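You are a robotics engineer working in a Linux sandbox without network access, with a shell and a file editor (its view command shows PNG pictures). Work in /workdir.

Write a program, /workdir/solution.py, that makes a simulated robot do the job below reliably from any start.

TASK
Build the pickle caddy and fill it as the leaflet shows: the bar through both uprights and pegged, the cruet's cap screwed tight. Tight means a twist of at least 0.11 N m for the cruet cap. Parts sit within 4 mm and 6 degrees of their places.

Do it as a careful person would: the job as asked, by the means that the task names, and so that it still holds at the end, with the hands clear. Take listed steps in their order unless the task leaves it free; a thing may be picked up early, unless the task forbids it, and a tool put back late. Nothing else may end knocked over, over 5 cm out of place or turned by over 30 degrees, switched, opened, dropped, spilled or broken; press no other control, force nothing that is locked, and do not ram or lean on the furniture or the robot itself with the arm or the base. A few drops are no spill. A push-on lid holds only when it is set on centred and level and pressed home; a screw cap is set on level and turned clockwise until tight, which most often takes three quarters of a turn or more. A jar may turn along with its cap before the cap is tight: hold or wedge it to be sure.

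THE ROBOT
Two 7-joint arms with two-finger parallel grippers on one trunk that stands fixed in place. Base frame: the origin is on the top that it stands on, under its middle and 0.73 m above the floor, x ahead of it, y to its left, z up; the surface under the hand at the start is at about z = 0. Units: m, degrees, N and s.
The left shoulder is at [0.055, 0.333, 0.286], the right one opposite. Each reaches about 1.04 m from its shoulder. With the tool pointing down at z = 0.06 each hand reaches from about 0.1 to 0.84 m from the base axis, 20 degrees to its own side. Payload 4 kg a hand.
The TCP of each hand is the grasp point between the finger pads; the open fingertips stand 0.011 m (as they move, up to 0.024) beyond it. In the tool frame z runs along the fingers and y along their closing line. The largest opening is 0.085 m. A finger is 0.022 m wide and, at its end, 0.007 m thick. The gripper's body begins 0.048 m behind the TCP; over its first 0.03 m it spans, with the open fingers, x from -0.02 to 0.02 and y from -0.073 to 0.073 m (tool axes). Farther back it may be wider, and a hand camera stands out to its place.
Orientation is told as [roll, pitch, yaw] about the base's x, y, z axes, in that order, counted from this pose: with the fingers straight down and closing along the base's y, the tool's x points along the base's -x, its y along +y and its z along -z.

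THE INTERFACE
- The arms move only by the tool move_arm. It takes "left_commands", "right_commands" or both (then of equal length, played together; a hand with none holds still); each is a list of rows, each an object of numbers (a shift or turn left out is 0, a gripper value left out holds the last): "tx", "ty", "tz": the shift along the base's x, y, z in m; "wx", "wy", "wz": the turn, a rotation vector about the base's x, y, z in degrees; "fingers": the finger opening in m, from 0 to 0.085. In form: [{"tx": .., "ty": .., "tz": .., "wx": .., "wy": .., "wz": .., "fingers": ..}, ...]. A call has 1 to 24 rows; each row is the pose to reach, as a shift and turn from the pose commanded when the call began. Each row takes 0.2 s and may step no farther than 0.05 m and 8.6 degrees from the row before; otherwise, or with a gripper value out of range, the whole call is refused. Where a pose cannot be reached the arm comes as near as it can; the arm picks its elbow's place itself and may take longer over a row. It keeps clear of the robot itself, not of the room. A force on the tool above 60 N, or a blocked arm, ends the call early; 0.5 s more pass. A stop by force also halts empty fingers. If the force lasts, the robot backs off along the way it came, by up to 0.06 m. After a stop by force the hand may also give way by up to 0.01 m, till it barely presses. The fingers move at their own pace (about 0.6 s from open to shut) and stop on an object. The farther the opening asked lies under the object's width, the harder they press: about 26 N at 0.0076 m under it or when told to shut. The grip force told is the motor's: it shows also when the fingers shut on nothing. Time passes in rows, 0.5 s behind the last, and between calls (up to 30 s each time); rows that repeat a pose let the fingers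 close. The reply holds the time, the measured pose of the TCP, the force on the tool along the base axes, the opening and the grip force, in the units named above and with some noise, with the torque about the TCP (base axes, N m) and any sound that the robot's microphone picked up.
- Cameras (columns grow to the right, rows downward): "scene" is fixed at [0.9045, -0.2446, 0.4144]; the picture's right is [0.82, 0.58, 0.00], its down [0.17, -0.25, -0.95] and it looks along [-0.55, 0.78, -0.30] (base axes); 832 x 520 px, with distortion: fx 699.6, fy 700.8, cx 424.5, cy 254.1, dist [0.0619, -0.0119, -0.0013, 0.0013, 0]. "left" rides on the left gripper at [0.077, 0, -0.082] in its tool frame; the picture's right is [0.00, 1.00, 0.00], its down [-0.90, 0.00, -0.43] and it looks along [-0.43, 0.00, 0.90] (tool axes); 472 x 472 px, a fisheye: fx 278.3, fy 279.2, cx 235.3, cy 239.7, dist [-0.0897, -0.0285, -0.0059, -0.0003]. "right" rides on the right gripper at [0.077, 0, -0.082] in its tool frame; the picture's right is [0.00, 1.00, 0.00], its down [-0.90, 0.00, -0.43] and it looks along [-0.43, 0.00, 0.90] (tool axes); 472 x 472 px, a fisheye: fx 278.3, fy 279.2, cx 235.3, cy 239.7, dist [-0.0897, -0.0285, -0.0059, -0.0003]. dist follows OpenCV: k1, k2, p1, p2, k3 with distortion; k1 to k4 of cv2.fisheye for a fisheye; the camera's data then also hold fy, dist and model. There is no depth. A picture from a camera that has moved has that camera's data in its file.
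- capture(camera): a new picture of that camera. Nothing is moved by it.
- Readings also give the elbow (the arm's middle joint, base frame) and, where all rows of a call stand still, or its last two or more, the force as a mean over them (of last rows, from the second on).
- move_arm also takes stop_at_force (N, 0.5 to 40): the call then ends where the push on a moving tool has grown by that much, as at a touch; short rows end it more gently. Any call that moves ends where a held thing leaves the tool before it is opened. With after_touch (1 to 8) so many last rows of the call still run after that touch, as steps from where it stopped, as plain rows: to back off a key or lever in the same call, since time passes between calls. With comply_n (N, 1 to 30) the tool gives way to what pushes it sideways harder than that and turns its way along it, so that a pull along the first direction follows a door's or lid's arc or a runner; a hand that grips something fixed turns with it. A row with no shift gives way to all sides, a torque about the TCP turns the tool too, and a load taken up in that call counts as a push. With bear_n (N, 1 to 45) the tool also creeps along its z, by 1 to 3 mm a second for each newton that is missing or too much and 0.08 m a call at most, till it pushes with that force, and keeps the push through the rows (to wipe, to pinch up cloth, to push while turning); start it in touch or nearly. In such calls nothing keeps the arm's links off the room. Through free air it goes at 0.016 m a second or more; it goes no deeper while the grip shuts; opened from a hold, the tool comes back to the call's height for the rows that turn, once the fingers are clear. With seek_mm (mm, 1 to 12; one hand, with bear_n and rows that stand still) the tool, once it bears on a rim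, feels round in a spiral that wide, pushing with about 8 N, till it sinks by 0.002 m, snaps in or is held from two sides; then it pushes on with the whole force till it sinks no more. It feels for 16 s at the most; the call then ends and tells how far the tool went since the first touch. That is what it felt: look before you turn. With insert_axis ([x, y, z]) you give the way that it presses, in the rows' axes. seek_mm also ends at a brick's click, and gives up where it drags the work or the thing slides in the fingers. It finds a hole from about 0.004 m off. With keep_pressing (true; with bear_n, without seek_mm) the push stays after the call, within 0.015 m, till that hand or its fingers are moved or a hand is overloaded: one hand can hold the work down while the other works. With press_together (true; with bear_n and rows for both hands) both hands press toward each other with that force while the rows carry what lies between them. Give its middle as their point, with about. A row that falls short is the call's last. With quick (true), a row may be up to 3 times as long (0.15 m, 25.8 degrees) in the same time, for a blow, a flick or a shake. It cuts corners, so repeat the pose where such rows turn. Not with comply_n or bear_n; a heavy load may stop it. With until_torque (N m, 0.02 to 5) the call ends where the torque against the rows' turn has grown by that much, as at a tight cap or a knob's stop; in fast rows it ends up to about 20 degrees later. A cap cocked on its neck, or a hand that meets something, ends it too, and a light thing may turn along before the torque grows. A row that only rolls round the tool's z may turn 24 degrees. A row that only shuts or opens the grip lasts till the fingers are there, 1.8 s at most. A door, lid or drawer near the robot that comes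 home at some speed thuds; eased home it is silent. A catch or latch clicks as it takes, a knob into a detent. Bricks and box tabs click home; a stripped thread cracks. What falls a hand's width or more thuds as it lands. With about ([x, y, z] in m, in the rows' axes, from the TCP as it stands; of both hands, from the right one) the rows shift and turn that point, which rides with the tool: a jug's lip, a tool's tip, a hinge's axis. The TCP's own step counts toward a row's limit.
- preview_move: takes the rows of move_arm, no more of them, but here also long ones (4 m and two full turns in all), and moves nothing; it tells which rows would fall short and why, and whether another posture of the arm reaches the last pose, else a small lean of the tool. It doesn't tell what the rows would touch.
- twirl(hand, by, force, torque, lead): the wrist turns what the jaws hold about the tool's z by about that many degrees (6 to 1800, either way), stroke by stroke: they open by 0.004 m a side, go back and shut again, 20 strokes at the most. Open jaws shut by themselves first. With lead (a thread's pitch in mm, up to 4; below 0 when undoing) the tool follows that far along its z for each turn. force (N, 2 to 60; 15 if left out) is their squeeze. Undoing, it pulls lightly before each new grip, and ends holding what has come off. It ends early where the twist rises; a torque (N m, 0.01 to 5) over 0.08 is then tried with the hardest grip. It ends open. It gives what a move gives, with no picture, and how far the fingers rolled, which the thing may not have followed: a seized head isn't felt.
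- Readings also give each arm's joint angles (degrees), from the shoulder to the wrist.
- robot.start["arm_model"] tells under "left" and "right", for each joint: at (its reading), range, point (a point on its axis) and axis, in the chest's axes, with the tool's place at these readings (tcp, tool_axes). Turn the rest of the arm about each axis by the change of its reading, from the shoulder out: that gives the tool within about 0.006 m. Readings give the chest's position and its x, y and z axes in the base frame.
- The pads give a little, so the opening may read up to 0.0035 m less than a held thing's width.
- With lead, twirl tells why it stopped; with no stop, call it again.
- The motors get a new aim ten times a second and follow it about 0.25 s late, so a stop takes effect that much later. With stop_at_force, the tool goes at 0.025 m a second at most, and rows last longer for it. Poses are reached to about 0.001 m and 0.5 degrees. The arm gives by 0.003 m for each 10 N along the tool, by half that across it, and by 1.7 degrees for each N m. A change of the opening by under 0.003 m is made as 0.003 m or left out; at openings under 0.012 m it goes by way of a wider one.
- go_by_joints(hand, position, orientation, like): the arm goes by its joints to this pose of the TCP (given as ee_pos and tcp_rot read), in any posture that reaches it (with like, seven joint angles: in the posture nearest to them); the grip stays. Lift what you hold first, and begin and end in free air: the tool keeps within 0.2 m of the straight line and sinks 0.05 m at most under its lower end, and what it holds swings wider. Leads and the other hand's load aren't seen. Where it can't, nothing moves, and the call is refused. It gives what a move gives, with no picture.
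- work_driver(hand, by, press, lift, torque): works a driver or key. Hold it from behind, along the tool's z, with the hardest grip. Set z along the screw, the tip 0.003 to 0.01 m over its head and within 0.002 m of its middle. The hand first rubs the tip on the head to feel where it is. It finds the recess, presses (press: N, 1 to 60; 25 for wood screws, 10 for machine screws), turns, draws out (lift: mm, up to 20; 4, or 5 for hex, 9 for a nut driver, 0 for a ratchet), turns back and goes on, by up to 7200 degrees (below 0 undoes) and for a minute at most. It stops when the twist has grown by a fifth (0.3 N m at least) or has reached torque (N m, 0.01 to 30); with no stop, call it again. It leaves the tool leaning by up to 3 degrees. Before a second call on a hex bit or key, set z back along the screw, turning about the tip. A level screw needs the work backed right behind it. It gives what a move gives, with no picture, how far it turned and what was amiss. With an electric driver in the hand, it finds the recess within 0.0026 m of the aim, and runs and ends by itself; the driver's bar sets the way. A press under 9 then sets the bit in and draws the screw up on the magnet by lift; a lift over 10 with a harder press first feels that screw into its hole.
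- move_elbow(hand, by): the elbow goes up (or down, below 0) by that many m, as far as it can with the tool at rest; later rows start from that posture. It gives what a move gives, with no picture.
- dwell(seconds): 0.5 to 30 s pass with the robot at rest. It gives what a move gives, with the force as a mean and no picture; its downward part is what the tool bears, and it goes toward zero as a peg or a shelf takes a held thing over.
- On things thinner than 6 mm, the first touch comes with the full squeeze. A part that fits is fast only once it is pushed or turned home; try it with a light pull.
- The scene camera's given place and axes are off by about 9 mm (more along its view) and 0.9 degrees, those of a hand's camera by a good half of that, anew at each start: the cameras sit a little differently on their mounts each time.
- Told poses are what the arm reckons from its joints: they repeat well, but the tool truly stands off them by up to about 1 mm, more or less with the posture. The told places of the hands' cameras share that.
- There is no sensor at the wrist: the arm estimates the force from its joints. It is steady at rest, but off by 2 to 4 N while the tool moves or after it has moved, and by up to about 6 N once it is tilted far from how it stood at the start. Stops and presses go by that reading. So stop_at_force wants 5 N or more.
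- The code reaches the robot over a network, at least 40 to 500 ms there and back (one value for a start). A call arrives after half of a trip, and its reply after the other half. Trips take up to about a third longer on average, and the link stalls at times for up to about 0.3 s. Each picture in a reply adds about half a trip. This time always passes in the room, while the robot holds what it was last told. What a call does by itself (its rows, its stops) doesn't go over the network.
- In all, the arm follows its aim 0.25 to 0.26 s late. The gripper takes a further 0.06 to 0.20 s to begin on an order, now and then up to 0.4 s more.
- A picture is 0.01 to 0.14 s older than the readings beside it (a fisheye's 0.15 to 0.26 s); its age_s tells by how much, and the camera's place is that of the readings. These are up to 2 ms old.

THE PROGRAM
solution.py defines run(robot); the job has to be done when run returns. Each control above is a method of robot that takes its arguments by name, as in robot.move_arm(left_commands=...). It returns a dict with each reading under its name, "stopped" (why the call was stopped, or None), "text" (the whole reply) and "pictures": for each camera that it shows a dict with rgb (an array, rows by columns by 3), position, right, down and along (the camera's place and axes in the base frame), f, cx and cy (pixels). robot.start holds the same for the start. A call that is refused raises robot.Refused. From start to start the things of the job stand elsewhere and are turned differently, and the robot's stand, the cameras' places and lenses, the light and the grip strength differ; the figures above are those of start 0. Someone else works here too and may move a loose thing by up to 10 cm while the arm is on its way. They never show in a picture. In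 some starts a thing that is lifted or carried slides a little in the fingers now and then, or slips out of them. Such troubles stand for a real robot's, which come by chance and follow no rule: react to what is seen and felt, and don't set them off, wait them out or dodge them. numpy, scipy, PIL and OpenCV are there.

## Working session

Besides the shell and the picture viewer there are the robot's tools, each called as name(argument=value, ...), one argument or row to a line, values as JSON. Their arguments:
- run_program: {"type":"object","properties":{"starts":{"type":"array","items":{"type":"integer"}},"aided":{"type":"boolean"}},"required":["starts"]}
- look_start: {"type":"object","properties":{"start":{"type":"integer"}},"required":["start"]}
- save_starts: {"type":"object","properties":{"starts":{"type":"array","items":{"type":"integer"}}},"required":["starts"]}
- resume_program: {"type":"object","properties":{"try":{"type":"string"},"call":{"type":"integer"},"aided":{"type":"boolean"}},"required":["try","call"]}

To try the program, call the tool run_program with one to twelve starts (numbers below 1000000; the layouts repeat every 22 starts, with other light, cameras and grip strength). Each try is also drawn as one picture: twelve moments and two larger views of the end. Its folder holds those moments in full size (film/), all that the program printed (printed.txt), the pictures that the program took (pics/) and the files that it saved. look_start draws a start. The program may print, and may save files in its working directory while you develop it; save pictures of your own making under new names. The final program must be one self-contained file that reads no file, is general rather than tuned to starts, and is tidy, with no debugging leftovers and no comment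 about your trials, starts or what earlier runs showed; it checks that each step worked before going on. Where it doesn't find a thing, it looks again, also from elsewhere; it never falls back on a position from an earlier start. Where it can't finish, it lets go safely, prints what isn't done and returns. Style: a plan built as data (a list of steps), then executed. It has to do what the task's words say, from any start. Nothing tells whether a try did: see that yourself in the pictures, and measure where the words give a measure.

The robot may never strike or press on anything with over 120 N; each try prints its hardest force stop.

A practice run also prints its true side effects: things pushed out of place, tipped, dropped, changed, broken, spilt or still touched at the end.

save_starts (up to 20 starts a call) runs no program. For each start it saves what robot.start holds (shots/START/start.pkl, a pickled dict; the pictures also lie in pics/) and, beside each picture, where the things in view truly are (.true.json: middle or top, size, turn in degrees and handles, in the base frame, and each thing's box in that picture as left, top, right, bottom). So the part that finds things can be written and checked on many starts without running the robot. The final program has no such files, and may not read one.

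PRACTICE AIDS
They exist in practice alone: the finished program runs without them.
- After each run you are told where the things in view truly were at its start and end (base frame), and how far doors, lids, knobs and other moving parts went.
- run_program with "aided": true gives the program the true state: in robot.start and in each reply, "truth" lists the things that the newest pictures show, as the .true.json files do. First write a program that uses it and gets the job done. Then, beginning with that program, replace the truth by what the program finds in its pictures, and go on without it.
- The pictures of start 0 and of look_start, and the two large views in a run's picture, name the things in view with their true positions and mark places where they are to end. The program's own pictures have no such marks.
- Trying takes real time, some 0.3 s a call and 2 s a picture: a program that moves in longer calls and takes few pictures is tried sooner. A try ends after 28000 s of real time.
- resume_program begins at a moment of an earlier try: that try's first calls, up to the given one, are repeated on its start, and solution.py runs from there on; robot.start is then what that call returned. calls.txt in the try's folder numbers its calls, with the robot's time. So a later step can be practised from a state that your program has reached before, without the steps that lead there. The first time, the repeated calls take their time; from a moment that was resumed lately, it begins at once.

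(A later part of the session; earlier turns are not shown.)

```bash
cd /workdir; cat src/55_plan.py src/58_hand.py
```

```text
# ---------------------------------------------------------------- reach and room of the left hand

SHOULDER = np.array([0.055, 0.333, 0.286])
UPPER_ARM, FOREARM, HAND_LENGTH = 0.421, 0.314, 0.309
SHORTEST_SPAN, LONGEST_SPAN = 0.275, 0.718
APPROACH = 50 * MM
MARGINS = 14 * MM, 4 * MM  # the room that is kept on the way, and the least that will do


def polar(tool):
    """The wrist's bearing, radius and height about the shoulder, the tool's roll and its lean."""
    wrist = backed(tool, HAND_LENGTH)[:3, 3] - SHOULDER
    lean = swing(-Z, tool[:3, 2])
    yaw = heading(-lean.T @ tool[:3, 0])
    return np.r_[heading(wrist), norm(wrist[:2]), wrist[2], wrap(heading(wrist) - yaw - np.pi),
                 turn(-yaw * Z) @ turn_vector(lean)]


def from_polar(values):
    bearing, radius, height, roll = values[:4]
    rotation = turn((bearing - roll - np.pi) * Z) @ tool_axes(0, values[4:])
    return backed(frame(SHOULDER + radius * level(bearing) + height * Z, rotation), -HAND_LENGTH)


def column_gap(tool):
    """How near the hand comes to an arm's column. The robot keeps it off them as if it were wide open."""
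    near = [axis for axis in SHOULDER[:2] * [(1, 1), (1, -1)] if norm(tool[:2, 3] - axis) < 0.3]
    return min((norm(hand_points(tool, WIDE_OPEN)[:, :2] - axis).min() for axis in near), default=1) - COLUMN.high[0]


def strain(tool):
    """How awkward a pose is for the arm; infinite where it is out of reach."""
    wrist = backed(tool, HAND_LENGTH)[:3, 3] - SHOULDER
    span = norm(wrist)
    if not SHORTEST_SPAN < span < LONGEST_SPAN or tool[2, 2] > -np.cos(63 * DEG):
        return np.inf
    droop = np.arccos((span ** 2 + FOREARM ** 2 - UPPER_ARM ** 2) / (2 * span * FOREARM))
    bend = angle_between(turn(droop * unit(np.cross(Z, wrist))) @ wrist, tool[:3, 2])
    roll, gap = polar(tool)[3], column_gap(tool)
    if bend > 108 * DEG or abs(roll) > 172 * DEG or abs(heading(wrist)) > 125 * DEG or gap < 8 * MM:
        return np.inf
    stretch = ramp(span, 0.66, LONGEST_SPAN) + ramp(span, 0.32, SHORTEST_SPAN)
    return (roll / (130 * DEG)) ** 4 + stretch ** 2 + 3 * ramp(gap, 15 * MM, 8 * MM)


@functools.cache
def hand_skin(millimetres):
    """Points all over the hand at that opening."""
    points = []
    for box in hand_boxes(millimetres * MM):
        ends = np.reshape(box, (3, 2))
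        step = np.interp(ends[2, 1], (-250, -165, -60, -10), (24, 14, 7, 4))
        grid = np.stack(np.meshgrid(*(np.linspace(a, b, int((b - a) / step) + 2) for a, b in ends)), axis=-1)
        points.append(grid[np.any((grid == ends[:, 0]) | (grid == ends[:, 1]), axis=-1)])
    return np.vstack(points) * MM


def hand_points(tool, opening):
    return carry(tool, hand_skin(round(opening / MM)))


def gaps(points, things, enough=20 * MM):
    """How near the points come to each thing, as far as that is under enough."""
    found = [enough]
    low, high = points.min(axis=0), points.max(axis=0)
    for thing in things:
        if box_distance(thing.centre, low, high) < thing.solid.radius + enough:
            seen = local(thing.pose, points)
            near = seen[np.all((seen > thing.solid.low - enough) & (seen < thing.solid.high + enough), axis=1)]
            found.append(thing.solid.distance(near).min(initial=enough))
    return np.array(found)


def crowding(points, things):
    """How closely things crowd round the points; infinite where one touches."""
    found = gaps(points, things, 12 * MM)
    return np.inf if found.min() < 0.9 * MM else 3 * np.sum((1 - found / (12 * MM)) ** 2)


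def route(start, goal, body, things):
    """Poses from start to goal, round the shoulder, never under the bar, and just high enough for the body to pass."""
    def in_the_open(tool):
        poses = (backed(tool, distance) for distance in np.arange(0, 0.12, 10 * MM))
        return next((pose for pose in poses if gaps(carry(pose, body), roofed).min() > MARGINS[1]), tool)

    def raised(values, lift):
        height = values[2] + lift
        radius = np.clip(values[1], *np.sqrt(np.maximum(np.square([SHORTEST_SPAN, 0.727]) - height ** 2, 0)))
        return from_polar(np.r_[values[0], radius, height, values[3:]])

    roofed = [Thing("under the bar", UNDER_BAR, pose=thing.pose) for thing in things
              if thing.solid is BAR and thing.centre[2] > 0.1]
    first, last = in_the_open(start), in_the_open(goal)
    a, b = polar(first), polar(last)
    count = int(max(gap_between(first, last)[0] / (20 * MM), norm((b - a)[3:]) / (9 * DEG))) + 2
    ways, lifts = np.linspace(a, b, count), []
    for values in ways:
        clear = (lift for margin, lift in itertools.product(MARGINS, np.arange(0, 0.3, 10 * MM))
                 if gaps(carry(raised(values, lift), body), things + roofed, margin).min() >= margin)
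        lifts.append(next(clear, None))
    if None in lifts:
        raise Trouble("there is no free way for the hand")
    rising = np.minimum(np.maximum.accumulate(lifts), np.maximum.accumulate(lifts[::-1])[::-1])
    lifts = np.max([rising, np.r_[rising[1:], 0], np.r_[0, rising[:-1]]], axis=0)
    return [start, first] + [raised(values, lift) for values, lift in zip(ways, lifts)] + [last, goal]


def leans(*tilts):
    """No lean, and leans to all sides by those angles (degrees)."""
    return [np.zeros(3)] + [tilt * DEG * level(way) for tilt in tilts for way in spread(0, 2 * np.pi, 45 * DEG)]


def viewpoints(thing, others, opening, near):
    """Two tool poses from which the camera sees the thing closely and from different sides."""
    point, offers, chosen = thing.centre, [], []
    for yaw, lean, distance in itertools.product(spread(0, 2 * np.pi, 20 * DEG), leans(18, 36), (70 * MM, 110 * MM)):
        tool = backed(frame(point, tool_axes(yaw, lean)), distance + min(thing.solid.radius, 70 * MM))
        cost = strain(tool) + (norm(lean) / (20 * DEG)) ** 2 + 10 * distance
        if cost < np.inf:
            offers.append((cost + 4 * (not marks_facing(thing, carry(tool, CAMERA_PLACE))), tool))
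    for _ in range(2):
        roll = polar(chosen[-1] if chosen else near)[3]
        for _, tool in sorted(offers, key=lambda offer: offer[0] + 0.4 * abs(polar(offer[1])[3] - roll)):
            eye = carry(tool, CAMERA_PLACE)
            sight = np.linspace(point, eye, 40)[6:]
            apart = all(angle_between(eye - point, carry(other, CAMERA_PLACE) - point) > 27 * DEG for other in chosen)
            in_sight = apart and gaps(sight, others).min() > 8 * MM
            if in_sight and gaps(hand_points(tool, opening), others).min() > 16 * MM:
                chosen.append(tool)
                break
    return chosen


# ---------------------------------------------------------------- ways to hold the parts

ALL_ROUND, FINELY_ROUND = tuple(range(0, 360, 15)), tuple(range(0, 360, 5))
BY_FACES, BY_EDGES = (90, 270), (0, 180)
SLANTS = sorted({side * slant for slant in (0, 10, 15, 20, 32, 45, 57, 72, 90, 105, 120, 135) for side in (1, -1)})


@dataclass(frozen=True)
class Grip:
    """A point of a part between the pads, how far the tips reach past it, and the part's width there (mm)."""
    point: tuple
    depth: float
    width: float
    spins: tuple = ALL_ROUND
    cost: float = 0.0
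    play: float = 18.0

    @property
    def opening(self):
        return min(WIDE_OPEN, (self.width + self.play) * MM)

    def tool(self, spin, slant):
        """The tool's pose in the part's axes."""
        over = frame(np.multiply(self.point, MM), tool_axes(0, slant * DEG * Y))
        return frame(rotation=turn(spin * DEG * Z)) @ backed(over, fingertip(self.width * MM) - self.depth * MM)

    @functools.cache
    def bite(self, solid, slant):
        """The area (square mm) over which a pad bears on the part."""
        pad = np.array(list(itertools.product(spread(-11, 11, 1), [self.width / 2 - 1.5], spread(-38, 0, 1))))
        points = carry(self.tool(self.spins[0], slant), pad * MM + fingertip(self.width * MM) * Z)
        return np.sum(solid.distance(points) < 0)


GRIPS = {
    CROCK: [Grip((0, 0, 38), 10, 56)],
    CRUET: [Grip((0, 0, 41), 9, 46)],
    SHAKER: [Grip((0, 0, 66), 12, 34), Grip((0, 0, 62), 6, 34, cost=1)],
    LID: [Grip((0, 0, 20), 6.5, 15.6), Grip((0, 0, 21), 3, 15.6, cost=3), Grip((0, 0, 6), 2, 56, cost=8)],
    CAP: [Grip((0, 0, 8), 5.5, 32), Grip((0, 0, 9), 3, 32, FINELY_ROUND, 2), Grip((0, 0, 9), 0, 32, FINELY_ROUND, 5)],
    UPRIGHT: [Grip((0, 0, 125), 20, 56, BY_EDGES), Grip((0, 0, 123), 19, 10, BY_FACES, 6),
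              Grip((0, 0, 80), 3.5, 56, BY_EDGES, 7), Grip((0, 0, 85), -2.9, 56, BY_EDGES, 7),
              Grip((0, 0, 85), -6, 56, BY_EDGES, 8)],
    PEG: [Grip((0, 0, 44), 5.5, 7, BY_FACES), Grip((0, 0, 45), 5.5, 24, BY_EDGES, 3),
          Grip((0, 0, 38), 2, 24, BY_EDGES, 7), Grip((0, 0, 38), -1.2, 24, BY_EDGES, 10),
          Grip((0, 0, 28), -4.7, 24, BY_EDGES, 8), Grip((0, 0, 46), -4.7, 24, BY_EDGES, 8),
          Grip((0, 0, 25), -8.1, 24, BY_EDGES, 9), Grip((0, 0, 49), -8.1, 24, BY_EDGES, 9),
          Grip((0, 0, 38), 2, 24, BY_EDGES, 10, 8), Grip((0, 0, 52), 2, 24, BY_EDGES, 11, 8),
          Grip((0, 0, 22), 2, 24, BY_EDGES, 11, 8), Grip((0, 0, 8), 2, 7, BY_EDGES, 11, 8)],
    BAR: [Grip((along, 0, 0), 5, 16, (0, 180), abs(along) / 15) for along in (0, 35, -35, 65, -65, 90, -90)],
}


@dataclass
class Hold:
    """How to take a thing to a goal: the grip, and the tool's poses where it takes and where it leaves it."""
    cost: float
    grip: Grip
    take: np.ndarray
    leave: np.ndarray
    goal: np.ndarray


def easy_poses(thing, grip, slant, others, opening):
    """The least awkward few tool poses for that grip on the thing, each with its cost."""
    pose, axis, found = thing.pose, thing.pose[:3, 2], []
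    if thing.solid.round:  # spun so that the first of the grips closes level
        pose = frame(pose[:3, 3], swing(Z, axis) @ turn(heading(axis) * Z))
    tools = [pose @ grip.tool(spin, slant) for spin in grip.spins]
    costs = [strain(tool) + strain(backed(tool, APPROACH)) + 12 * (1 + tool[2, 2]) ** 2 for tool in tools]
    for cost, tool in sorted(zip(costs, tools), key=lambda offer: offer[0]):
        if cost == np.inf or (len(found) > 2 and cost > sorted(c for c, _ in found)[2]):
            break
        swept = np.vstack([hand_points(tool, grip.width * MM), hand_points(shifted(tool, 20 * MM * Z), grip.width * MM)]
                          + [hand_points(backed(tool, share * APPROACH), opening) for share in (0, 0.5, 1)])
        cost += crowding(swept, others)
        if cost < np.inf and thing.distance(hand_points(tool, opening)).min() > 2 * MM:
            found.append((cost, tool))
    return found


def find_hold(thing, goals, others, grips, avoid=(), most_slant=180):
    """The best way to take the thing, in one grip, to the first of the goals that it can be taken to; or None."""
    @functools.cache
    def takes(grip, slant):
        """Tool poses that are like one to avoid cost more."""
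        def tried(tool):
            return sum(all(np.less(gap_between(tool, pose), (20 * MM, 25 * DEG))) for pose in avoid)

        found = easy_poses(thing, grip, slant, others, grip.opening) if grip.bite(thing.solid, slant) > 15 else []
        return [(cost + 4 * tried(tool) ** 2, tool) for cost, tool in found]

    slants = [slant for slant in SLANTS if abs(slant) <= most_slant]
    offers = sorted(((grip.cost + abs(slant) / 9, grip, slant) for grip in grips for slant in slants),
                    key=lambda offer: offer[0])
    if not any(takes(grip, slant) for _, grip, slant in offers):
        return None
    for goal in goals:
        chosen = None
        for base_cost, grip, slant in offers:
            if chosen and base_cost > chosen.cost:
                break
            leaves = takes(grip, slant) and easy_poses(thing.at(goal), grip, slant, others, (grip.width + 9) * MM)
            for (a, take), (b, leave) in itertools.product(takes(grip, slant), leaves):
                rolling = abs(polar(take)[3] - polar(leave)[3]) * (0.2 + 2 * norm(leave[:2, 2]))
                if chosen is None or base_cost + a + b + rolling < chosen.cost:
                    chosen = Hold(base_cost + a + b + rolling, grip, take, leave, goal)
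        if chosen:
            return chosen
    return None


def roomy_shifts(thing, others):
    """Level shifts that bring the thing to more room and within easy reach, touching nothing; the best first."""
    lifted, offers = thing.skin + 2 * MM * Z, []
    standing = [other for other in others if carry(other.pose, other.solid.high)[2] > lifted[:, 2].min() + 3 * MM
                or other.solid not in (BOARD, TABLE)]
    edge = next(other.pose[0, 3] for other in others if other.solid is TABLE)
    least = min(gaps(lifted, others).min(), MM) - 0.3 * MM
    for way, length in itertools.product(map(level, np.radians(ALL_ROUND)), np.array([10, 30, 55, 80]) * MM):
        end, swept = thing.centre + length * way, np.vstack([lifted + gone * way for gone in spread(0, length, 6 * MM)])
        if end[0] < max(edge - 0.55 * thing.solid.radius, thing.centre[0] + MM) and gaps(swept, others).min() > least:
            cramp = np.sum((1 - gaps(lifted + length * way, standing, 70 * MM) / (70 * MM)) ** 2)
            stretch = max(abs(norm((end - SHOULDER)[:2]) - 0.48) - 0.15, 0)
            offers.append((cramp + 10 * stretch + length, length * way))
    return [shift for _, shift in sorted(offers, key=lambda offer: offer[0])]


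def find_drag(thing, others):
    """A pose of the shut hand with its tips on top of the thing, and a shift that drags it into the open; or None."""
    def free(tools):
        return all(crowding(hand_points(tool, SHUT), others) + strain(tool) < np.inf for tool in tools)

    def frees(shift):
        moved = thing.at(shifted(thing.pose, shift))
        return any(easy_poses(moved, grip, slant, others, grip.opening) for grip in GRIPS[thing.solid]
                   for slant in SLANTS if grip.bite(thing.solid, slant) > 60)

    def bearing(lean, spot, yaw):
        axes = tool_axes(yaw, lean)
        return backed(frame(spot + np.abs(axes[2, :2]) @ (11, 7) * MM * Z, axes), fingertip(SHUT))

    if thing.solid in RACKS and tilt_of(thing.pose) < 20 * DEG:  # it stands in a rack
        return None
    top = thing.skin[thing.skin[:, 2] > thing.skin[:, 2].max() - 2 * MM]
    spots = [top.mean(axis=0)] + [0.3 * top.mean(axis=0) + 0.7 * top[np.argmax(top @ way)] for way in (X, Y, -X, -Y)]
    tools = itertools.starmap(bearing, itertools.product(leans(12, 22, 32), spots, spread(0, 2 * np.pi, 20 * DEG)))
    tools = list(itertools.islice((tool for tool in tools if free([tool, backed(tool, APPROACH)])), 30))
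    tools.sort(key=lambda tool: crowding(hand_points(tool, SHUT), others) + strain(tool)
               + 200 * norm(carry(tool, fingertip(SHUT) * Z) - spots[0]))
    shifts = roomy_shifts(thing, others) if tools else []
    for shift in itertools.chain(filter(frees, shifts), shifts):
        for tool in tools:
            way = line(tool, shifted(tool, shift), 12 * MM)
            if free([backed(way[-1], APPROACH)] + way):
                return tool, shift
    return None


# ---------------------------------------------------------------- a hand and its load

TOUCH = 7
SAG = 22 * MM  # the room that is left under a load, as it may slide down in the fingers


def aligned(thing, target):
    """The target pose, spun as far as the thing's symmetry allows toward how it is turned now."""
    if thing.solid.round:
        return frame(target[:3, 3], swing(thing.pose[:3, 2], target[:3, 2]) @ thing.pose[:3, :3])
    return min((target @ frame(rotation=turn(spin * Z)) for spin in (0, np.pi)),
               key=lambda pose: gap_between(pose, thing.pose)[1])


class Hand:
    """An arm that moves among known things, and the load that it holds."""

    def __init__(self, robot, side):
        self.arm, self.things, self.seats = Arm(robot, side), {}, {}
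        self.load = self.grip = self.in_hand = self.as_taken = self.taken_from = None

    @property
    def slide(self):
        """How far the load has slid down in the fingers."""
        return (self.arm.pose @ (self.as_taken - self.in_hand))[2, 3]

    def others(self, thing):
        return [other for other in self.things.values() if other is not thing]

    def follow(self):
        """Keeps the load's pose up with the hand, and notices when it has slipped out."""
        if self.load is None:
            return
        self.load.pose = self.arm.pose @ self.in_hand
        if self.arm.opening < (self.grip.width - 5) * MM:
            self.load.pose = landed(self.load, self.others(self.load))
            name, self.load = self.load.name, None
            raise Trouble(f"the {name} slipped out of the fingers")

    def move(self, goal, step=45 * MM, **options):
        """Goes straight to the goal; tells whether nothing stopped the hand."""
        finished = self.arm.move(goal, step, **options)
        self.follow()
        return finished

    def travel(self, goal, opening=None):
        """Goes to the goal over whatever is in the way."""
        for _ in range(2):
            body = [hand_points(frame(), width) for width in {self.arm.opening, opening or self.arm.opening}]
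            if self.load:
                load = carry(self.in_hand, self.load.solid.skin)
                body += [load, load - SAG * self.arm.pose[2, :3], load - SAG * goal[2, :3]]
            self.arm.play(rows_through(route(self.arm.pose, goal, np.vstack(body), self.others(self.load))), opening)
            self.follow()
            distance, angle = gap_between(self.arm.pose, goal)
            if distance < 4 * MM and angle < 3 * DEG:
                return
            if self.arm.stopped or norm(self.arm.force) > 12:
                break
        raise Trouble("the hand did not get to its goal")

    def tool_for(self, target):
        """The tool's pose that has the load at the target."""
        return aligned(self.load, target) @ inverse(self.in_hand)

    def come_down(self, thing, tool):
        """Goes the last bit of the way to that pose on the thing, feeling for what may be in the way."""
        self.move(backed(tool, 0.8 * APPROACH))
        self.move(tool, 5 * MM, stop_at_force=TOUCH + 1)
        if gap_between(self.arm.pose, tool)[0] > 3.5 * MM:
            raise Trouble(f"the hand was held up on its way to the {thing.name}")

    def close_on(self, thing, grip):
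        self.arm.set_opening((grip.width - 8) * MM)
        if not -4.5 < self.arm.opening / MM - grip.width < 2.5:
            self.arm.set_opening(grip.opening)
            raise Trouble(f"the fingers did not close on the {thing.name} as they should")
        self.load, self.grip, self.taken_from = thing, grip, thing.pose
        self.in_hand = self.as_taken = inverse(self.arm.pose) @ thing.pose
        self.seats.pop(thing.name, None)

    def carry_to(self, tool):
        """Draws the load gently up and out of what it stands in, and brings it to that pose of the tool."""
        self.move(shifted(self.arm.pose, 24 * MM * Z), 6 * MM)
        self.travel(tool)

    def let_go(self, retreat=APPROACH):
        self.load = None
        self.arm.set_opening((self.grip.width + 9) * MM)
        goal = backed(self.arm.pose, retreat)
        if retreat and not self.move(goal, 15 * MM):
            self.move(goal, 15 * MM)

    def put_down(self, goal):
        """Lowers the load from just above the goal till it touches, and leaves it there."""
        self.move(shifted(self.tool_for(goal), 20 * MM * Z), 10 * MM)
        self.move(shifted(self.tool_for(goal), -(6 * MM + self.slide) * Z), 2 * MM, stop_at_force=TOUCH)
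        self.let_go()

    def press(self, force, poses):
        """Plays the poses while the tool bears down with that force."""
        self.arm.play(poses, bear_n=force, insert_axis=[0.0, 0.0, -1.0])
        self.follow()

    def ease_off(self):
        """Takes the push off the tool."""
        for _ in range(3):
            if self.arm.force[2] > 3.5:
                self.move(shifted(self.arm.pose, 0.3 * MM * self.arm.force[2] * Z))

    def recover(self):
        """Puts back whatever the hand still holds, and lifts the hand clear."""
        if not self.load:
            self.move(backed(self.arm.pose, 30 * MM), 15 * MM)
        elif self.load.name in self.seats:
            self.let_go()
        else:
            self.move(shifted(self.arm.pose, (25 * MM + self.slide) * Z), 8 * MM)
            self.travel(shifted(self.taken_from @ inverse(self.in_hand), 25 * MM * Z))
            self.put_down(self.taken_from)

    def withdraw(self):
        """Leaves the hand empty and clear of the work."""
        try:
            self.recover()
        except Trouble:
            if self.load:
                self.move(shifted(self.arm.pose, -self.load.centre[2] * Z), 3 * MM, stop_at_force=TOUCH)
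                self.let_go()
        self.move(shifted(self.arm.pose, max(0.28 - self.arm.pose[2, 3], 0) * Z), 25 * MM)
```

```bash
cd /workdir; cat src/20_parts.py src/40_find.py
```

```text
# ---------------------------------------------------------------- the parts (sizes in mm)

BOARD_TOP = 12 * MM
WELLS = {"cruet": (-36, 36, 23.7, 6), "shaker": (36, 36, 17.7, 6),
         "white crock": (-36, -35, 28.7, 6), "blue crock": (36, -35, 28.7, 6)}
SLOT_X, PEG_X, WINDOW_Z = 88, 100, 124.5

BASE = Blocks([(-105, 105, -75, 75, 0, 24)],
              [(x - 5.3, x + 5.3, -18.3, 18.3, 6, 30) for x in (-SLOT_X, SLOT_X)], list(WELLS.values()))
UPRIGHT = Blocks([(-5, 5, -28, 28, 18, 146), (-5, 5, -18, 18, 0, 18)],
                 [(-9, 9, -8.5, 8.5, WINDOW_Z - 8.5, WINDOW_Z + 8.5)])
PEG = Blocks([(-3.5, 3.5, -12, 12, 22, 52), (-3.5, 3.5, -3.5, 3.5, 0, 22)])
BAR = Blocks([(-122, 122, -8, 8, -8, 8), (-125, 125, -6.3, 6.3, -6.3, 6.3)],
             [(x - 4.1, x + 4.1, -4.1, 4.1, -12, 12) for x in (-PEG_X, PEG_X)])
UNDER_BAR = Blocks([(-125, 125, -8, 8, -140, 0)])
CROCK = Lathe([(0, 0), (28, 0), (28, 52), (24.5, 52), (24.5, 30), (0, 30)])
LID = Lathe([(0, 0), (24.5, 0), (24.5, 6), (28, 7.3), (28, 8.5), (14, 12), (7.8, 12), (7.8, 22), (6.2, 26), (0, 26)])
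CRUET = Lathe([(0, 0), (23, 0), (23, 50), (14, 60), (10.6, 60), (10.6, 74), (8, 74), (8, 73), (0, 73)])
CAP = Lathe([(0, 12), (12, 12), (12, 0), (16, 0), (16, 14), (14, 17), (9, 19), (3.5, 20), (2.5, 28), (0, 28)])
SHAKER = Lathe([(0, 0), (17, 0), (17, 49.5), (17.3, 49.5), (17.3, 52.5), (17, 52.5), (17, 78), (13, 78),
                (13, 80), (0, 80)])
TABLE = Blocks([(-3000, 0, -1500, 1500, -30, 0)], outlined=False)
BOARD = Blocks([(-150, 150, -360, 360, 0, 12)])
LEAFLET = Blocks([(-328, 0, -210, 210, -2, 0)])
LEAFLET_SLOPE = 54 * DEG
LEAFLET_STAND = Blocks([(-328, 0, -210, 210, -190, 0)])
COLUMN = Lathe([(0, 0), (50, 0), (50, 330), (0, 330)])
RACKS = {UPRIGHT: Blocks([(-11, 11, -24, 24, 0, 16)], [(-5.5, 5.5, -18.5, 18.5, -9, 30)]),
         PEG: Blocks([(-9, 9, -9, 9, 0, 18)], [(-4, 4, -4, 4, -9, 30)])}

# Spots whose paint tells which way round a part lies: the point, the way it faces, and the paint.
MARKS = {SHAKER: [((x, y, z), facing, paint) for x, y in ((9, 0), (-9, 0), (0, 9), (0, -9), (0, 0))
                  for z, facing, paint in ((80, Z, "red"), (0, -Z, "yellow dark"))],
         BAR: [(x * X + 8 * facing, facing, paint) for x in (-PEG_X, PEG_X)
               for facing, paint in ((Z, "dark"), (-Z, "dark"), (Y, "teak"), (-Y, "teak"))]}


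@dataclass(eq=False)
class Thing:
    """Something in the room, with the pose at which it is believed to be."""
    name: str
    solid: Solid
    paint: str = None
    pose: np.ndarray = None

    @property
    def centre(self):
        return carry(self.pose, self.solid.middle)

    @property
    def skin(self):
        return carry(self.pose, self.solid.skin)

    def distance(self, points):
        return self.solid.distance(local(self.pose, points))

    def at(self, pose):
        return Thing(self.name, self.solid, self.paint, pose)


PARTS = {"base": (BASE, "wood"), "upright 1": (UPRIGHT, "wood"), "upright 2": (UPRIGHT, "wood"),
         "bar": (BAR, "teak"), "shaker": (SHAKER, "yellow red"), "cruet": (CRUET, "brown"),
         "blue crock": (CROCK, "blue red"), "blue lid": (LID, "blue"),
         "white crock": (CROCK, "cream white"), "white lid": (LID, "white"),
         "peg 1": (PEG, "red"), "peg 2": (PEG, "red"), "cap": (CAP, "red")}


# ---------------------------------------------------------------- the hand (tool axes, mm)

CAMERA_PLACE = np.array([77, 0, -82]) * MM


def fingertip(opening):
    """How far the fingertips stand beyond the TCP."""
    return np.sqrt((57 * MM) ** 2 - (opening / 2 - 4.9 * MM) ** 2) - 32.3 * MM


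def hand_boxes(opening):
    """The hand as boxes: first the two pads and the two fingers, then links, body, cameras and wrist."""
    half, tip = opening / 2 / MM, fingertip(opening) / MM
    knuckle_y, knuckle_z = np.interp(half, (0, 25, 42.5), (63, 69, 69)), np.interp(half, (0, 42.5), (-63, -92))
    one_side = [(-11, 11, half, half + 7, tip - 38, tip), (-11, 11, half + 7, half + 13, tip - 38, tip - 5),
                (-15, 15, half + 1, half + 20, tip - 45, tip - 36), (-15, 15, half + 1, half + 33, tip - 54, tip - 42)]
    for t in (0.17, 0.5, 0.83):
        z = tip - 50 + t * (knuckle_z - tip + 50)
        outer = half + 33 + min(1, t + 0.17) * (knuckle_y - half - 33)
        inner = max(0, half + 1 - (t + 0.17) * half * 1.1)
        one_side.append((-19, 19, inner, max(outer, half + 33), z - 9, z + 9))
    both = [b for x0, x1, y0, y1, z0, z1 in one_side for b in ((x0, x1, y0, y1, z0, z1), (x0, x1, -y1, -y0, z0, z1))]
    return both + [(-17, 17, -30, 30, -100, -48), (-36, 36, -38, 38, -165, -98), (-56, -30, -20, 20, -122, -82),
                   (62, 98, -14, 14, -118, -82), (35, 76, -46, 46, -168, -130), (-44, 44, -44, 44, -250, -165),
                   (-60, 60, -60, 60, -370, -250)]


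# ---------------------------------------------------------------- finding things

MAP_CELL = 3 * MM
BASE_AREA = np.array([[-0.12], [0.12]])


def ground(points, others):
    """The height of what lies under the points: the table, the board or the base."""
    height = np.zeros(points.shape[:-1])
    for slab in (other for other in others if other.solid in (BOARD, BASE)):
        over = np.all(np.abs(local(slab.pose, points)[..., :2]) < slab.solid.high[:2], axis=-1)
        height[over] = np.maximum(height[over], slab.pose[2, 3] + slab.solid.high[2])
    return height


def settled(solid, rotations, spot, others):
    """For each rotation, the pose in which the solid touches the ground with its middle over the spot."""
    middle = solid.skin.mean(axis=0)
    points = np.einsum("kij,nj->kni", rotations, solid.skin - middle) + (spot[0], spot[1], 0)
    heights = (ground(points, others) - points[..., 2]).max(axis=1)
    return [frame((spot[0], spot[1], z) - rotation @ middle, rotation) for z, rotation in zip(heights, rotations)]


def landed(thing, others):
    """The pose in which the thing ends if it falls straight down."""
    pose, fall = thing.pose, -2 * MM * Z
    while pose[2, 3] > 0 and gaps(carry(pose, thing.solid.skin) + fall, others).min() > -1.5 * MM:
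        pose = shifted(pose, fall)
    return pose


def propped(solid, rotation, spot, others):
    """The lowest pose of a flat solid over the spot, where it may lean on an edge."""
    leans = np.array(list(itertools.product(np.arange(-16, 17, 2), np.arange(-16, 17, 2), [0])))
    poses = settled(solid, Rotation.from_rotvec(leans * DEG).as_matrix() @ rotation, spot, others)
    return min(poses, key=lambda pose: carry(pose, solid.skin.mean(axis=0))[2])


def plain_rests(solid):
    """The poses in which a solid stands or lies on the board."""
    if solid is BOARD:
        return [frame()]
    rotations = [np.eye(3)]
    if solid in (CRUET, SHAKER, UPRIGHT, PEG):
        rotations.append(turn(90 * DEG * Y))
    return [shifted(pose, BOARD_TOP * Z) for pose in settled(solid, np.array(rotations), (0, 0), [])]


def round_rests(solid, spot, others):
    """The poses in which a round solid over that spot tips no further."""
    poses = []
    for yaw in spread(0, np.pi, 18 * DEG):
        rotations = Rotation.from_rotvec(np.radians(np.arange(0, 360, 6))[:, None] * level(yaw)).as_matrix()
        ring = settled(solid, rotations, spot, others)
        heights = np.array([carry(pose, solid.skin.mean(axis=0))[2] for pose in ring])
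        lowest = np.min([np.roll(heights, k) for k in (-2, -1, 1, 2)], axis=0)
        poses += [pose for pose, stays in zip(ring, heights < lowest + 0.3 * MM) if stays]
    return poses


def telling_pixels(view, paint, others):
    """The pixels that show neither the hand, nor a known part, nor the floor beyond the table."""
    mask = view.past_hand.copy()
    for other in others:
        if other.solid is TABLE:
            mask *= 1 - view.paint("brown red") * (view.table_x > other.pose[0, 3] - 2 * MM)
        elif other.solid is BASE and other.paint != paint:
            continue
        elif other.name in PARTS and (other.centre - view.eye) @ view.pose[:3, 2] > 50 * MM:
            cv2.fillConvexPoly(mask, view.hull(other.skin), 0)
    return mask


def paint_map(views, masks, paint, points):
    """How well each point suits the paint, as a mean over the views."""
    total, weight = 0.0, 2.0
    for view, mask in zip(views, masks):
        pixels = view.pixels(points)
        seen = view.shows(pixels) * sample(mask, pixels) / np.maximum(norm(points - view.eye), 0.3) ** 2
        total, weight = total + seen * sample(view.paint(paint), pixels), weight + seen
    return (total / weight).astype(np.float32)


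def map_cells(area):
    xs, ys = np.meshgrid(*(np.arange(low, high, MAP_CELL) for low, high in area.T), indexing="ij")
    return np.stack([xs, ys, 0 * xs], axis=-1)


def table_edge(views, board):
    """The x at which the grey of the table ends in front of the board."""
    cells = map_cells(board.centre[:2] + np.array([[0.16, -0.36], [0.4, 0.36]]))
    grey = np.median(paint_map(views, [view.past_hand for view in views], "grey", cells), axis=1)
    return cells[np.argmax(np.cumsum(grey - 0.5)), 0, 0]


def leaflet_pose(views, board):
    """Where the leaflet leans behind the board."""
    feet = [(board.centre[0] - behind * MM, board.centre[1] + aside * MM, 0)
            for behind in (160, 180, 200) for aside in range(-150, 151, 25)]
    trials = [Thing("leaflet", LEAFLET, "grey", frame(foot, turn(LEAFLET_SLOPE * Y))) for foot in feet]
    return best((fit(trial, views, at_rest(trial), (), (9, 6, 4, 2.5, 2)), trial.pose) for trial in trials)[1]


def footprint_kernel(points):
    """Weights that reward paint just within the points' hull and punish it just outside."""
    half = int(norm(points).max() / MAP_CELL) + 7
    inside = np.zeros((2 * half + 1, 2 * half + 1), np.uint8)
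    hull = cv2.convexHull(np.rint(16 * (points[:, ::-1] / MAP_CELL + half)).astype(np.int32))
    cv2.fillConvexPoly(inside, hull, 1, shift=4)
    brush = cv2.getStructuringElement(cv2.MORPH_ELLIPSE, (11, 11))
    outer, inner = cv2.dilate(inside, brush) - inside, inside - cv2.erode(inside, brush)
    return (inner / inner.sum() - 0.85 * outer / outer.sum()).astype(np.float32)


def guesses(thing, views, area, others, count, floors=(TABLE, BOARD)):
    """Rough poses at which the paint seen from above suits the thing's footprint, best first."""
    cells, masks = map_cells(area), [telling_pixels(view, thing.paint, others) for view in views]
    cells[..., 2] = np.maximum(ground(cells, [other for other in others if other.solid in floors]) - BOARD_TOP, 0)
    solid, found = thing.solid, []
    for rest in plain_rests(solid):
        skin = carry(rest, solid.skin)
        low, high = np.percentile(skin[:, 2], (50, 85))
        image = np.minimum(*(paint_map(views, masks, thing.paint, cells + height * Z) for height in (low, high)))
        outline = skin[(skin[:, 2] > low - 15 * MM) & (skin[:, 2] < high + 15 * MM)]
        step = min(30 * DEG, 8 * MM / norm(outline[:, :2]).max())
        yaws = np.arange(-np.pi / 2, np.pi / 2, step)
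        if solid.round and tilt_of(rest) < DEG:
            yaws = yaws[:1]
        scores = np.array([cv2.filter2D(image, -1, footprint_kernel((outline @ turn(yaw * Z).T)[:, :2]),
                                        borderType=cv2.BORDER_REPLICATE) for yaw in yaws])
        peaks = scores.max(axis=0)
        if solid in RACKS and tilt_of(rest) < DEG:  # it stands only in a rack, and the racks are on the board
            peaks *= ground(cells, others) > 0
        for other in (other for other in others if other.solid not in floors):
            near = norm((cells - other.centre)[..., :2]) < other.solid.radius + 30 * MM
            peaks[near] *= other.distance(cells[near] + low * Z) > 0.7 * solid.high[:2].min()
        for _ in range(count):
            cell = np.unravel_index(peaks.argmax(), peaks.shape)
            found.append((peaks[cell], frame(cells[cell], turn(yaws[scores[:, cell[0], cell[1]].argmax()] * Z)) @ rest))
            peaks[norm(cells - cells[cell]) < min(solid.radius * 1.3, 60 * MM)] = 0
    found.sort(key=lambda guess: -guess[0])
    return [pose for score, pose in found[:count] if score > max(0.06, 0.4 * found[0][0])]


def outline_guesses(thing, views, base, count=12):
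    """Rough poses on the base at which the edges seen there suit the outline of a flat thing, whatever its paint."""
    rest = shifted(plain_rests(thing.solid)[-1], BASE.high[2] * Z)
    outline = carry(rest, thing.solid.lines[0])
    outline = outline[outline[:, 2] > outline[:, 2].max() - MM]
    cells, half = map_cells(base.centre[:2] + BASE_AREA), int(norm(outline[:, :2]).max() / MAP_CELL) + 1
    image, found = paint_map(views, [view.past_hand for view in views], "edge", cells + outline[0, 2] * Z), []
    for yaw in spread(0, 2 * np.pi, 3 * DEG):
        spots = (outline @ turn(yaw * Z).T)[:, :2] / MAP_CELL
        kernel = np.histogram2d(*spots.T, bins=np.arange(-half - 0.5, half + 1))[0]
        scores = cv2.filter2D(image, -1, kernel - cv2.GaussianBlur(kernel, (0, 0), 2), borderType=cv2.BORDER_CONSTANT)
        found.append((scores.max(), frame(cells.reshape(-1, 3)[scores.argmax()], turn(yaw * Z)) @ rest))
    return [pose for _, pose in sorted(found, key=lambda guess: -guess[0])[:count]]


def best_views(views, point, count=4):
    """The nearest views that show the point."""
    def shows(view):
        pixel = view.pixels(point[None])
        return view.shows(pixel)[0] and sample(view.past_hand, pixel)[0] > 0.5

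    return sorted(filter(shows, views), key=lambda view: norm(view.eye - point))[:count]


class Cover:
    """Tells for a pose how well a thing's silhouettes cover its paint and nothing else."""

    def __init__(self, thing, views, others):
        self.thing, self.views, self.images = thing, views, []
        for view in views:
            paint, distance = view.paint(thing.paint), norm(thing.centre - view.eye)
            image = (paint - 0.45) * view.past_hand
            for other in others:
                if other.name in PARTS and (other.centre - view.eye) @ view.pose[:3, 2] > 30 * MM:
                    within = cv2.fillConvexPoly(np.zeros_like(paint), view.hull(other.skin), 1) > 0
                    if within.any() and paint[within].mean() > 0.5:
                        image[within] = 0
            self.images.append(image * distance ** 2)

    def __call__(self, pose):
        total, points = 0.0, carry(pose, self.thing.solid.skin[::3])
        for view, image in zip(self.views, self.images):
            hull = view.hull(points)
            left, top = np.maximum(hull.min(axis=0)[0], 0)
            right, bottom = hull.max(axis=0)[0] + 1
            patch = image[top:max(bottom, top), left:max(right, left)]
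            if patch.size:
                total += np.sum(patch * cv2.fillConvexPoly(np.zeros_like(patch), hull - (left, top), 1))
        return total

    def slid(self, pose):
        """The pose, shifted over the ground to where it covers best."""
        for step in np.array([8, 6, 4, 2.5, 1.5]) * MM:
            pose = max([pose] + [shifted(pose, step * level(way)) for way in spread(0, 2 * np.pi, 61 * DEG)], key=self)
        return pose

    def freed(self, pose):
        """The pose, shifted and turned in any way to where it covers best."""
        solid, score = self.thing.solid, self(pose)
        for step in np.array([12, 12, 8, 8, 8, 5, 5, 5, 3, 3, 3, 2, 2]) * MM:
            for way in np.vstack([np.eye(6), -np.eye(6)]) * step:
                trial = shifted(turned(pose, turn(way[3:] / solid.radius), carry(pose, solid.middle)), way[:3])
                score, pose = best([(score, pose), (self(trial), trial)])
        return pose


def ways_to_lie(thing, views, others, thorough):
    """The poses near the thing's rough one that are worth a close fit."""
    solid, middle = thing.solid, thing.solid.skin.mean(axis=0)
    spot = carry(thing.pose, middle)
    if solid is BOARD:
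        return [thing.pose]
    cover = Cover(thing, views, others)
    if not solid.round:
        yaws = (0, 180) if solid is BASE or tilt_of(thing.pose) > DEG else (0, 60, 120) if solid is PEG else (0,)
        rotations = np.array([turn(yaw * DEG * Z) @ thing.pose[:3, :3] for yaw in yaws])
        if solid is BAR:
            rotations = np.array([turn(heading(thing.pose[:3, 0]) * Z) @ turn(roll * DEG * X) for roll in (0, 90)])
        poses = settled(solid, rotations, spot, [other for other in others if other.solid is BOARD])
        if solid in RACKS and tilt_of(thing.pose) > 45 * DEG:
            poses += [cover.slid(propped(solid, rotation, spot, others)) for rotation in rotations]
        elif solid is UPRIGHT:
            poses += [shifted(poses[0], aside * MM * poses[0][:3, 0]) for aside in (-6, 6)]
        return poses
    spot = carry(cover.slid(frame((spot[0], spot[1], ground(spot[None], others)[0]))), middle)
    chosen = [frame((spot[0], spot[1], ground(spot[None], others)[0]))]
    rests = sorted(round_rests(solid, spot, others), key=cover, reverse=True)
    count, fineness = (20, 0.4 * DEG) if thorough else (2, DEG)
    for low, high, apart in ((5, 45, 12), (45, 110, 50), (110, 181, 40))[:2 if solid in (CROCK, CRUET) else 3]:
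        kind = []
        for pose in (pose for pose in rests if low < tilt_of(pose) / DEG < high):
            if len(kind) < count and all(angle_between(pose[:3, 2], other[:3, 2]) > apart * fineness for other in kind):
                kind.append(pose)
        chosen += kind + [pose @ frame(2 * middle, turn(np.pi * X)) for pose in kind if solid is SHAKER and low == 45]
    return chosen[:1] + [cover.slid(pose) for pose in chosen[1:]]


def at_rest(thing):
    """How far a thing that rests in about this pose may differ from it."""
    if thing.solid in (BASE, BOARD, LEAFLET, BAR):
        return Belief(thing.pose, (20, 20, 0.01), (0.01, 0.01, 10))
    if not thing.solid.round and tilt_of(thing.pose) < 3 * DEG:
        return Belief(turned(thing.pose, swing(thing.pose[:3, 2], Z), thing.centre), (8, 8, 0.2), (0.4, 0.4, 15))
    if not thing.solid.round and abs(thing.pose[2, 0]) > np.cos(1.5 * DEG):
        return Belief(thing.pose, (8, 8, 0.2), (0.4, 0.4, 15))
    if tilt_of(thing.pose) < DEG or (abs(tilt_of(thing.pose) - 90 * DEG) < DEG and thing.solid in (CRUET, SHAKER)):
        return Belief(thing.pose, (8, 8, 0.05), (0.02, 0.02, 15))
    return Belief(thing.pose, (8, 8, 1.5), (5, 5, 15))


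def match(thing, views, others, thorough=False):
    """Fits the thing from a rough pose, whichever way it lies; tells how well that went, and the pose."""
    def doubt(trial):
        twins = [other.centre for other in others if (other.solid, other.paint) == (thing.solid, thing.paint)]
        return 0.25 * wrong_marks(trial, views, others) + any(norm(twin - trial.centre) < 10 * MM for twin in twins)

    reaches = (9, 6, 4, 2.5, 2)
    if thing.solid not in (BASE, BOARD):
        views, reaches = best_views(views, thing.centre), (6, 4, 2.5, 2)
    trials = [thing.at(pose) for pose in ways_to_lie(thing, views, others, thorough)]
    results = [(fit(trial, views, at_rest(trial), others, reaches) - doubt(trial), trial.pose) for trial in trials]
    return max(results, key=lambda result: result[0] - 0.04 * (tilt_of(result[1]) > DEG) - 0.03 * tilt_of(result[1]))


def search(thing, views, others, area, count=3, thorough=False):
    """Fits of the thing in the area, as pairs of how well it fits and its pose, best first."""
    results = [match(thing.at(pose), views, others, thorough) for pose in guesses(thing, views, area, others, count)]
    return sorted(results, key=lambda result: -result[0])


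def search_base(thing, views, others, base):
    """Fits of the thing where it may have come to rest on the base."""
    if thing.paint != base.paint:
        poses = guesses(thing, views, base.centre[:2] + BASE_AREA, others, 2, (TABLE, BOARD, BASE))
        poses = [pose for pose in poses if base.distance(pose[:3, 3]) < 25 * MM]
        return [match(thing.at(pose), views, others, True) for pose in poses]
    middle = thing.solid.skin.mean(axis=0)
    trials = [thing.at(propped(thing.solid, pose[:3, :3], carry(pose, middle), others))
              for pose in outline_guesses(thing, views, base)]
    return [(fit(trial, views, at_rest(trial), others), trial.pose) for trial in trials]


def tumbled(thing, views, others):
    """Fits a thing that may lean on anything and be turned in any way; tells how well that went, and the pose."""
    solid, cover, starts, results = thing.solid, Cover(thing, views, others), [], []
    centre = carry(cover.freed(thing.pose), solid.middle)
    poses = [frame(centre - rotation @ solid.middle, rotation) for rotation in Rotation.random(600, 0).as_matrix()]
    poses = [pose for pose in poses if solid not in (CROCK, CRUET) or tilt_of(pose) < 100 * DEG]
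    for pose in [thing.pose] + sorted(poses, key=cover, reverse=True):
        angles = (gap_between(aligned(thing.at(pose), other), pose)[1] for other in starts)
        if len(starts) < 24 and all(angle > 25 * DEG for angle in angles):
            starts.append(pose)
    for pose in starts:
        trial = thing.at(cover.freed(pose))
        score = fit(trial, views, Belief(trial.pose, (8, 8, 8), (15, 15, 15)), others, (8, 6, 4, 2.5, 2))
        unfounded = abs(gaps(trial.skin, others).min())
        score -= 0.25 * wrong_marks(trial, views, others) + 0.3 * ramp(unfounded, 2 * MM, 10 * MM)
        edges = sum(len(Outline(view, trial, others)) for view in views)
        results.append(((score - 0.25) * np.sqrt(edges) - 0.3 * tilt_of(trial.pose), (score, trial.pose)))
    return best(results)[1]


def missing(thing, view, others):
    """Whether the view shows none of the thing's paint where the thing should be in plain sight."""
    points = carry(thing.pose, thing.solid.skin[::max(1, len(thing.solid.skin) // 60)])
    points = points[view.shows(view.pixels(points)) & (norm(points - view.eye) < 0.45)]
    pixels = view.pixels(points[~view.hidden(points, view.hand + others, 3 * MM)])
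    return len(pixels) > 35 and sample(view.paint(thing.paint), pixels).mean() < 0.1
```

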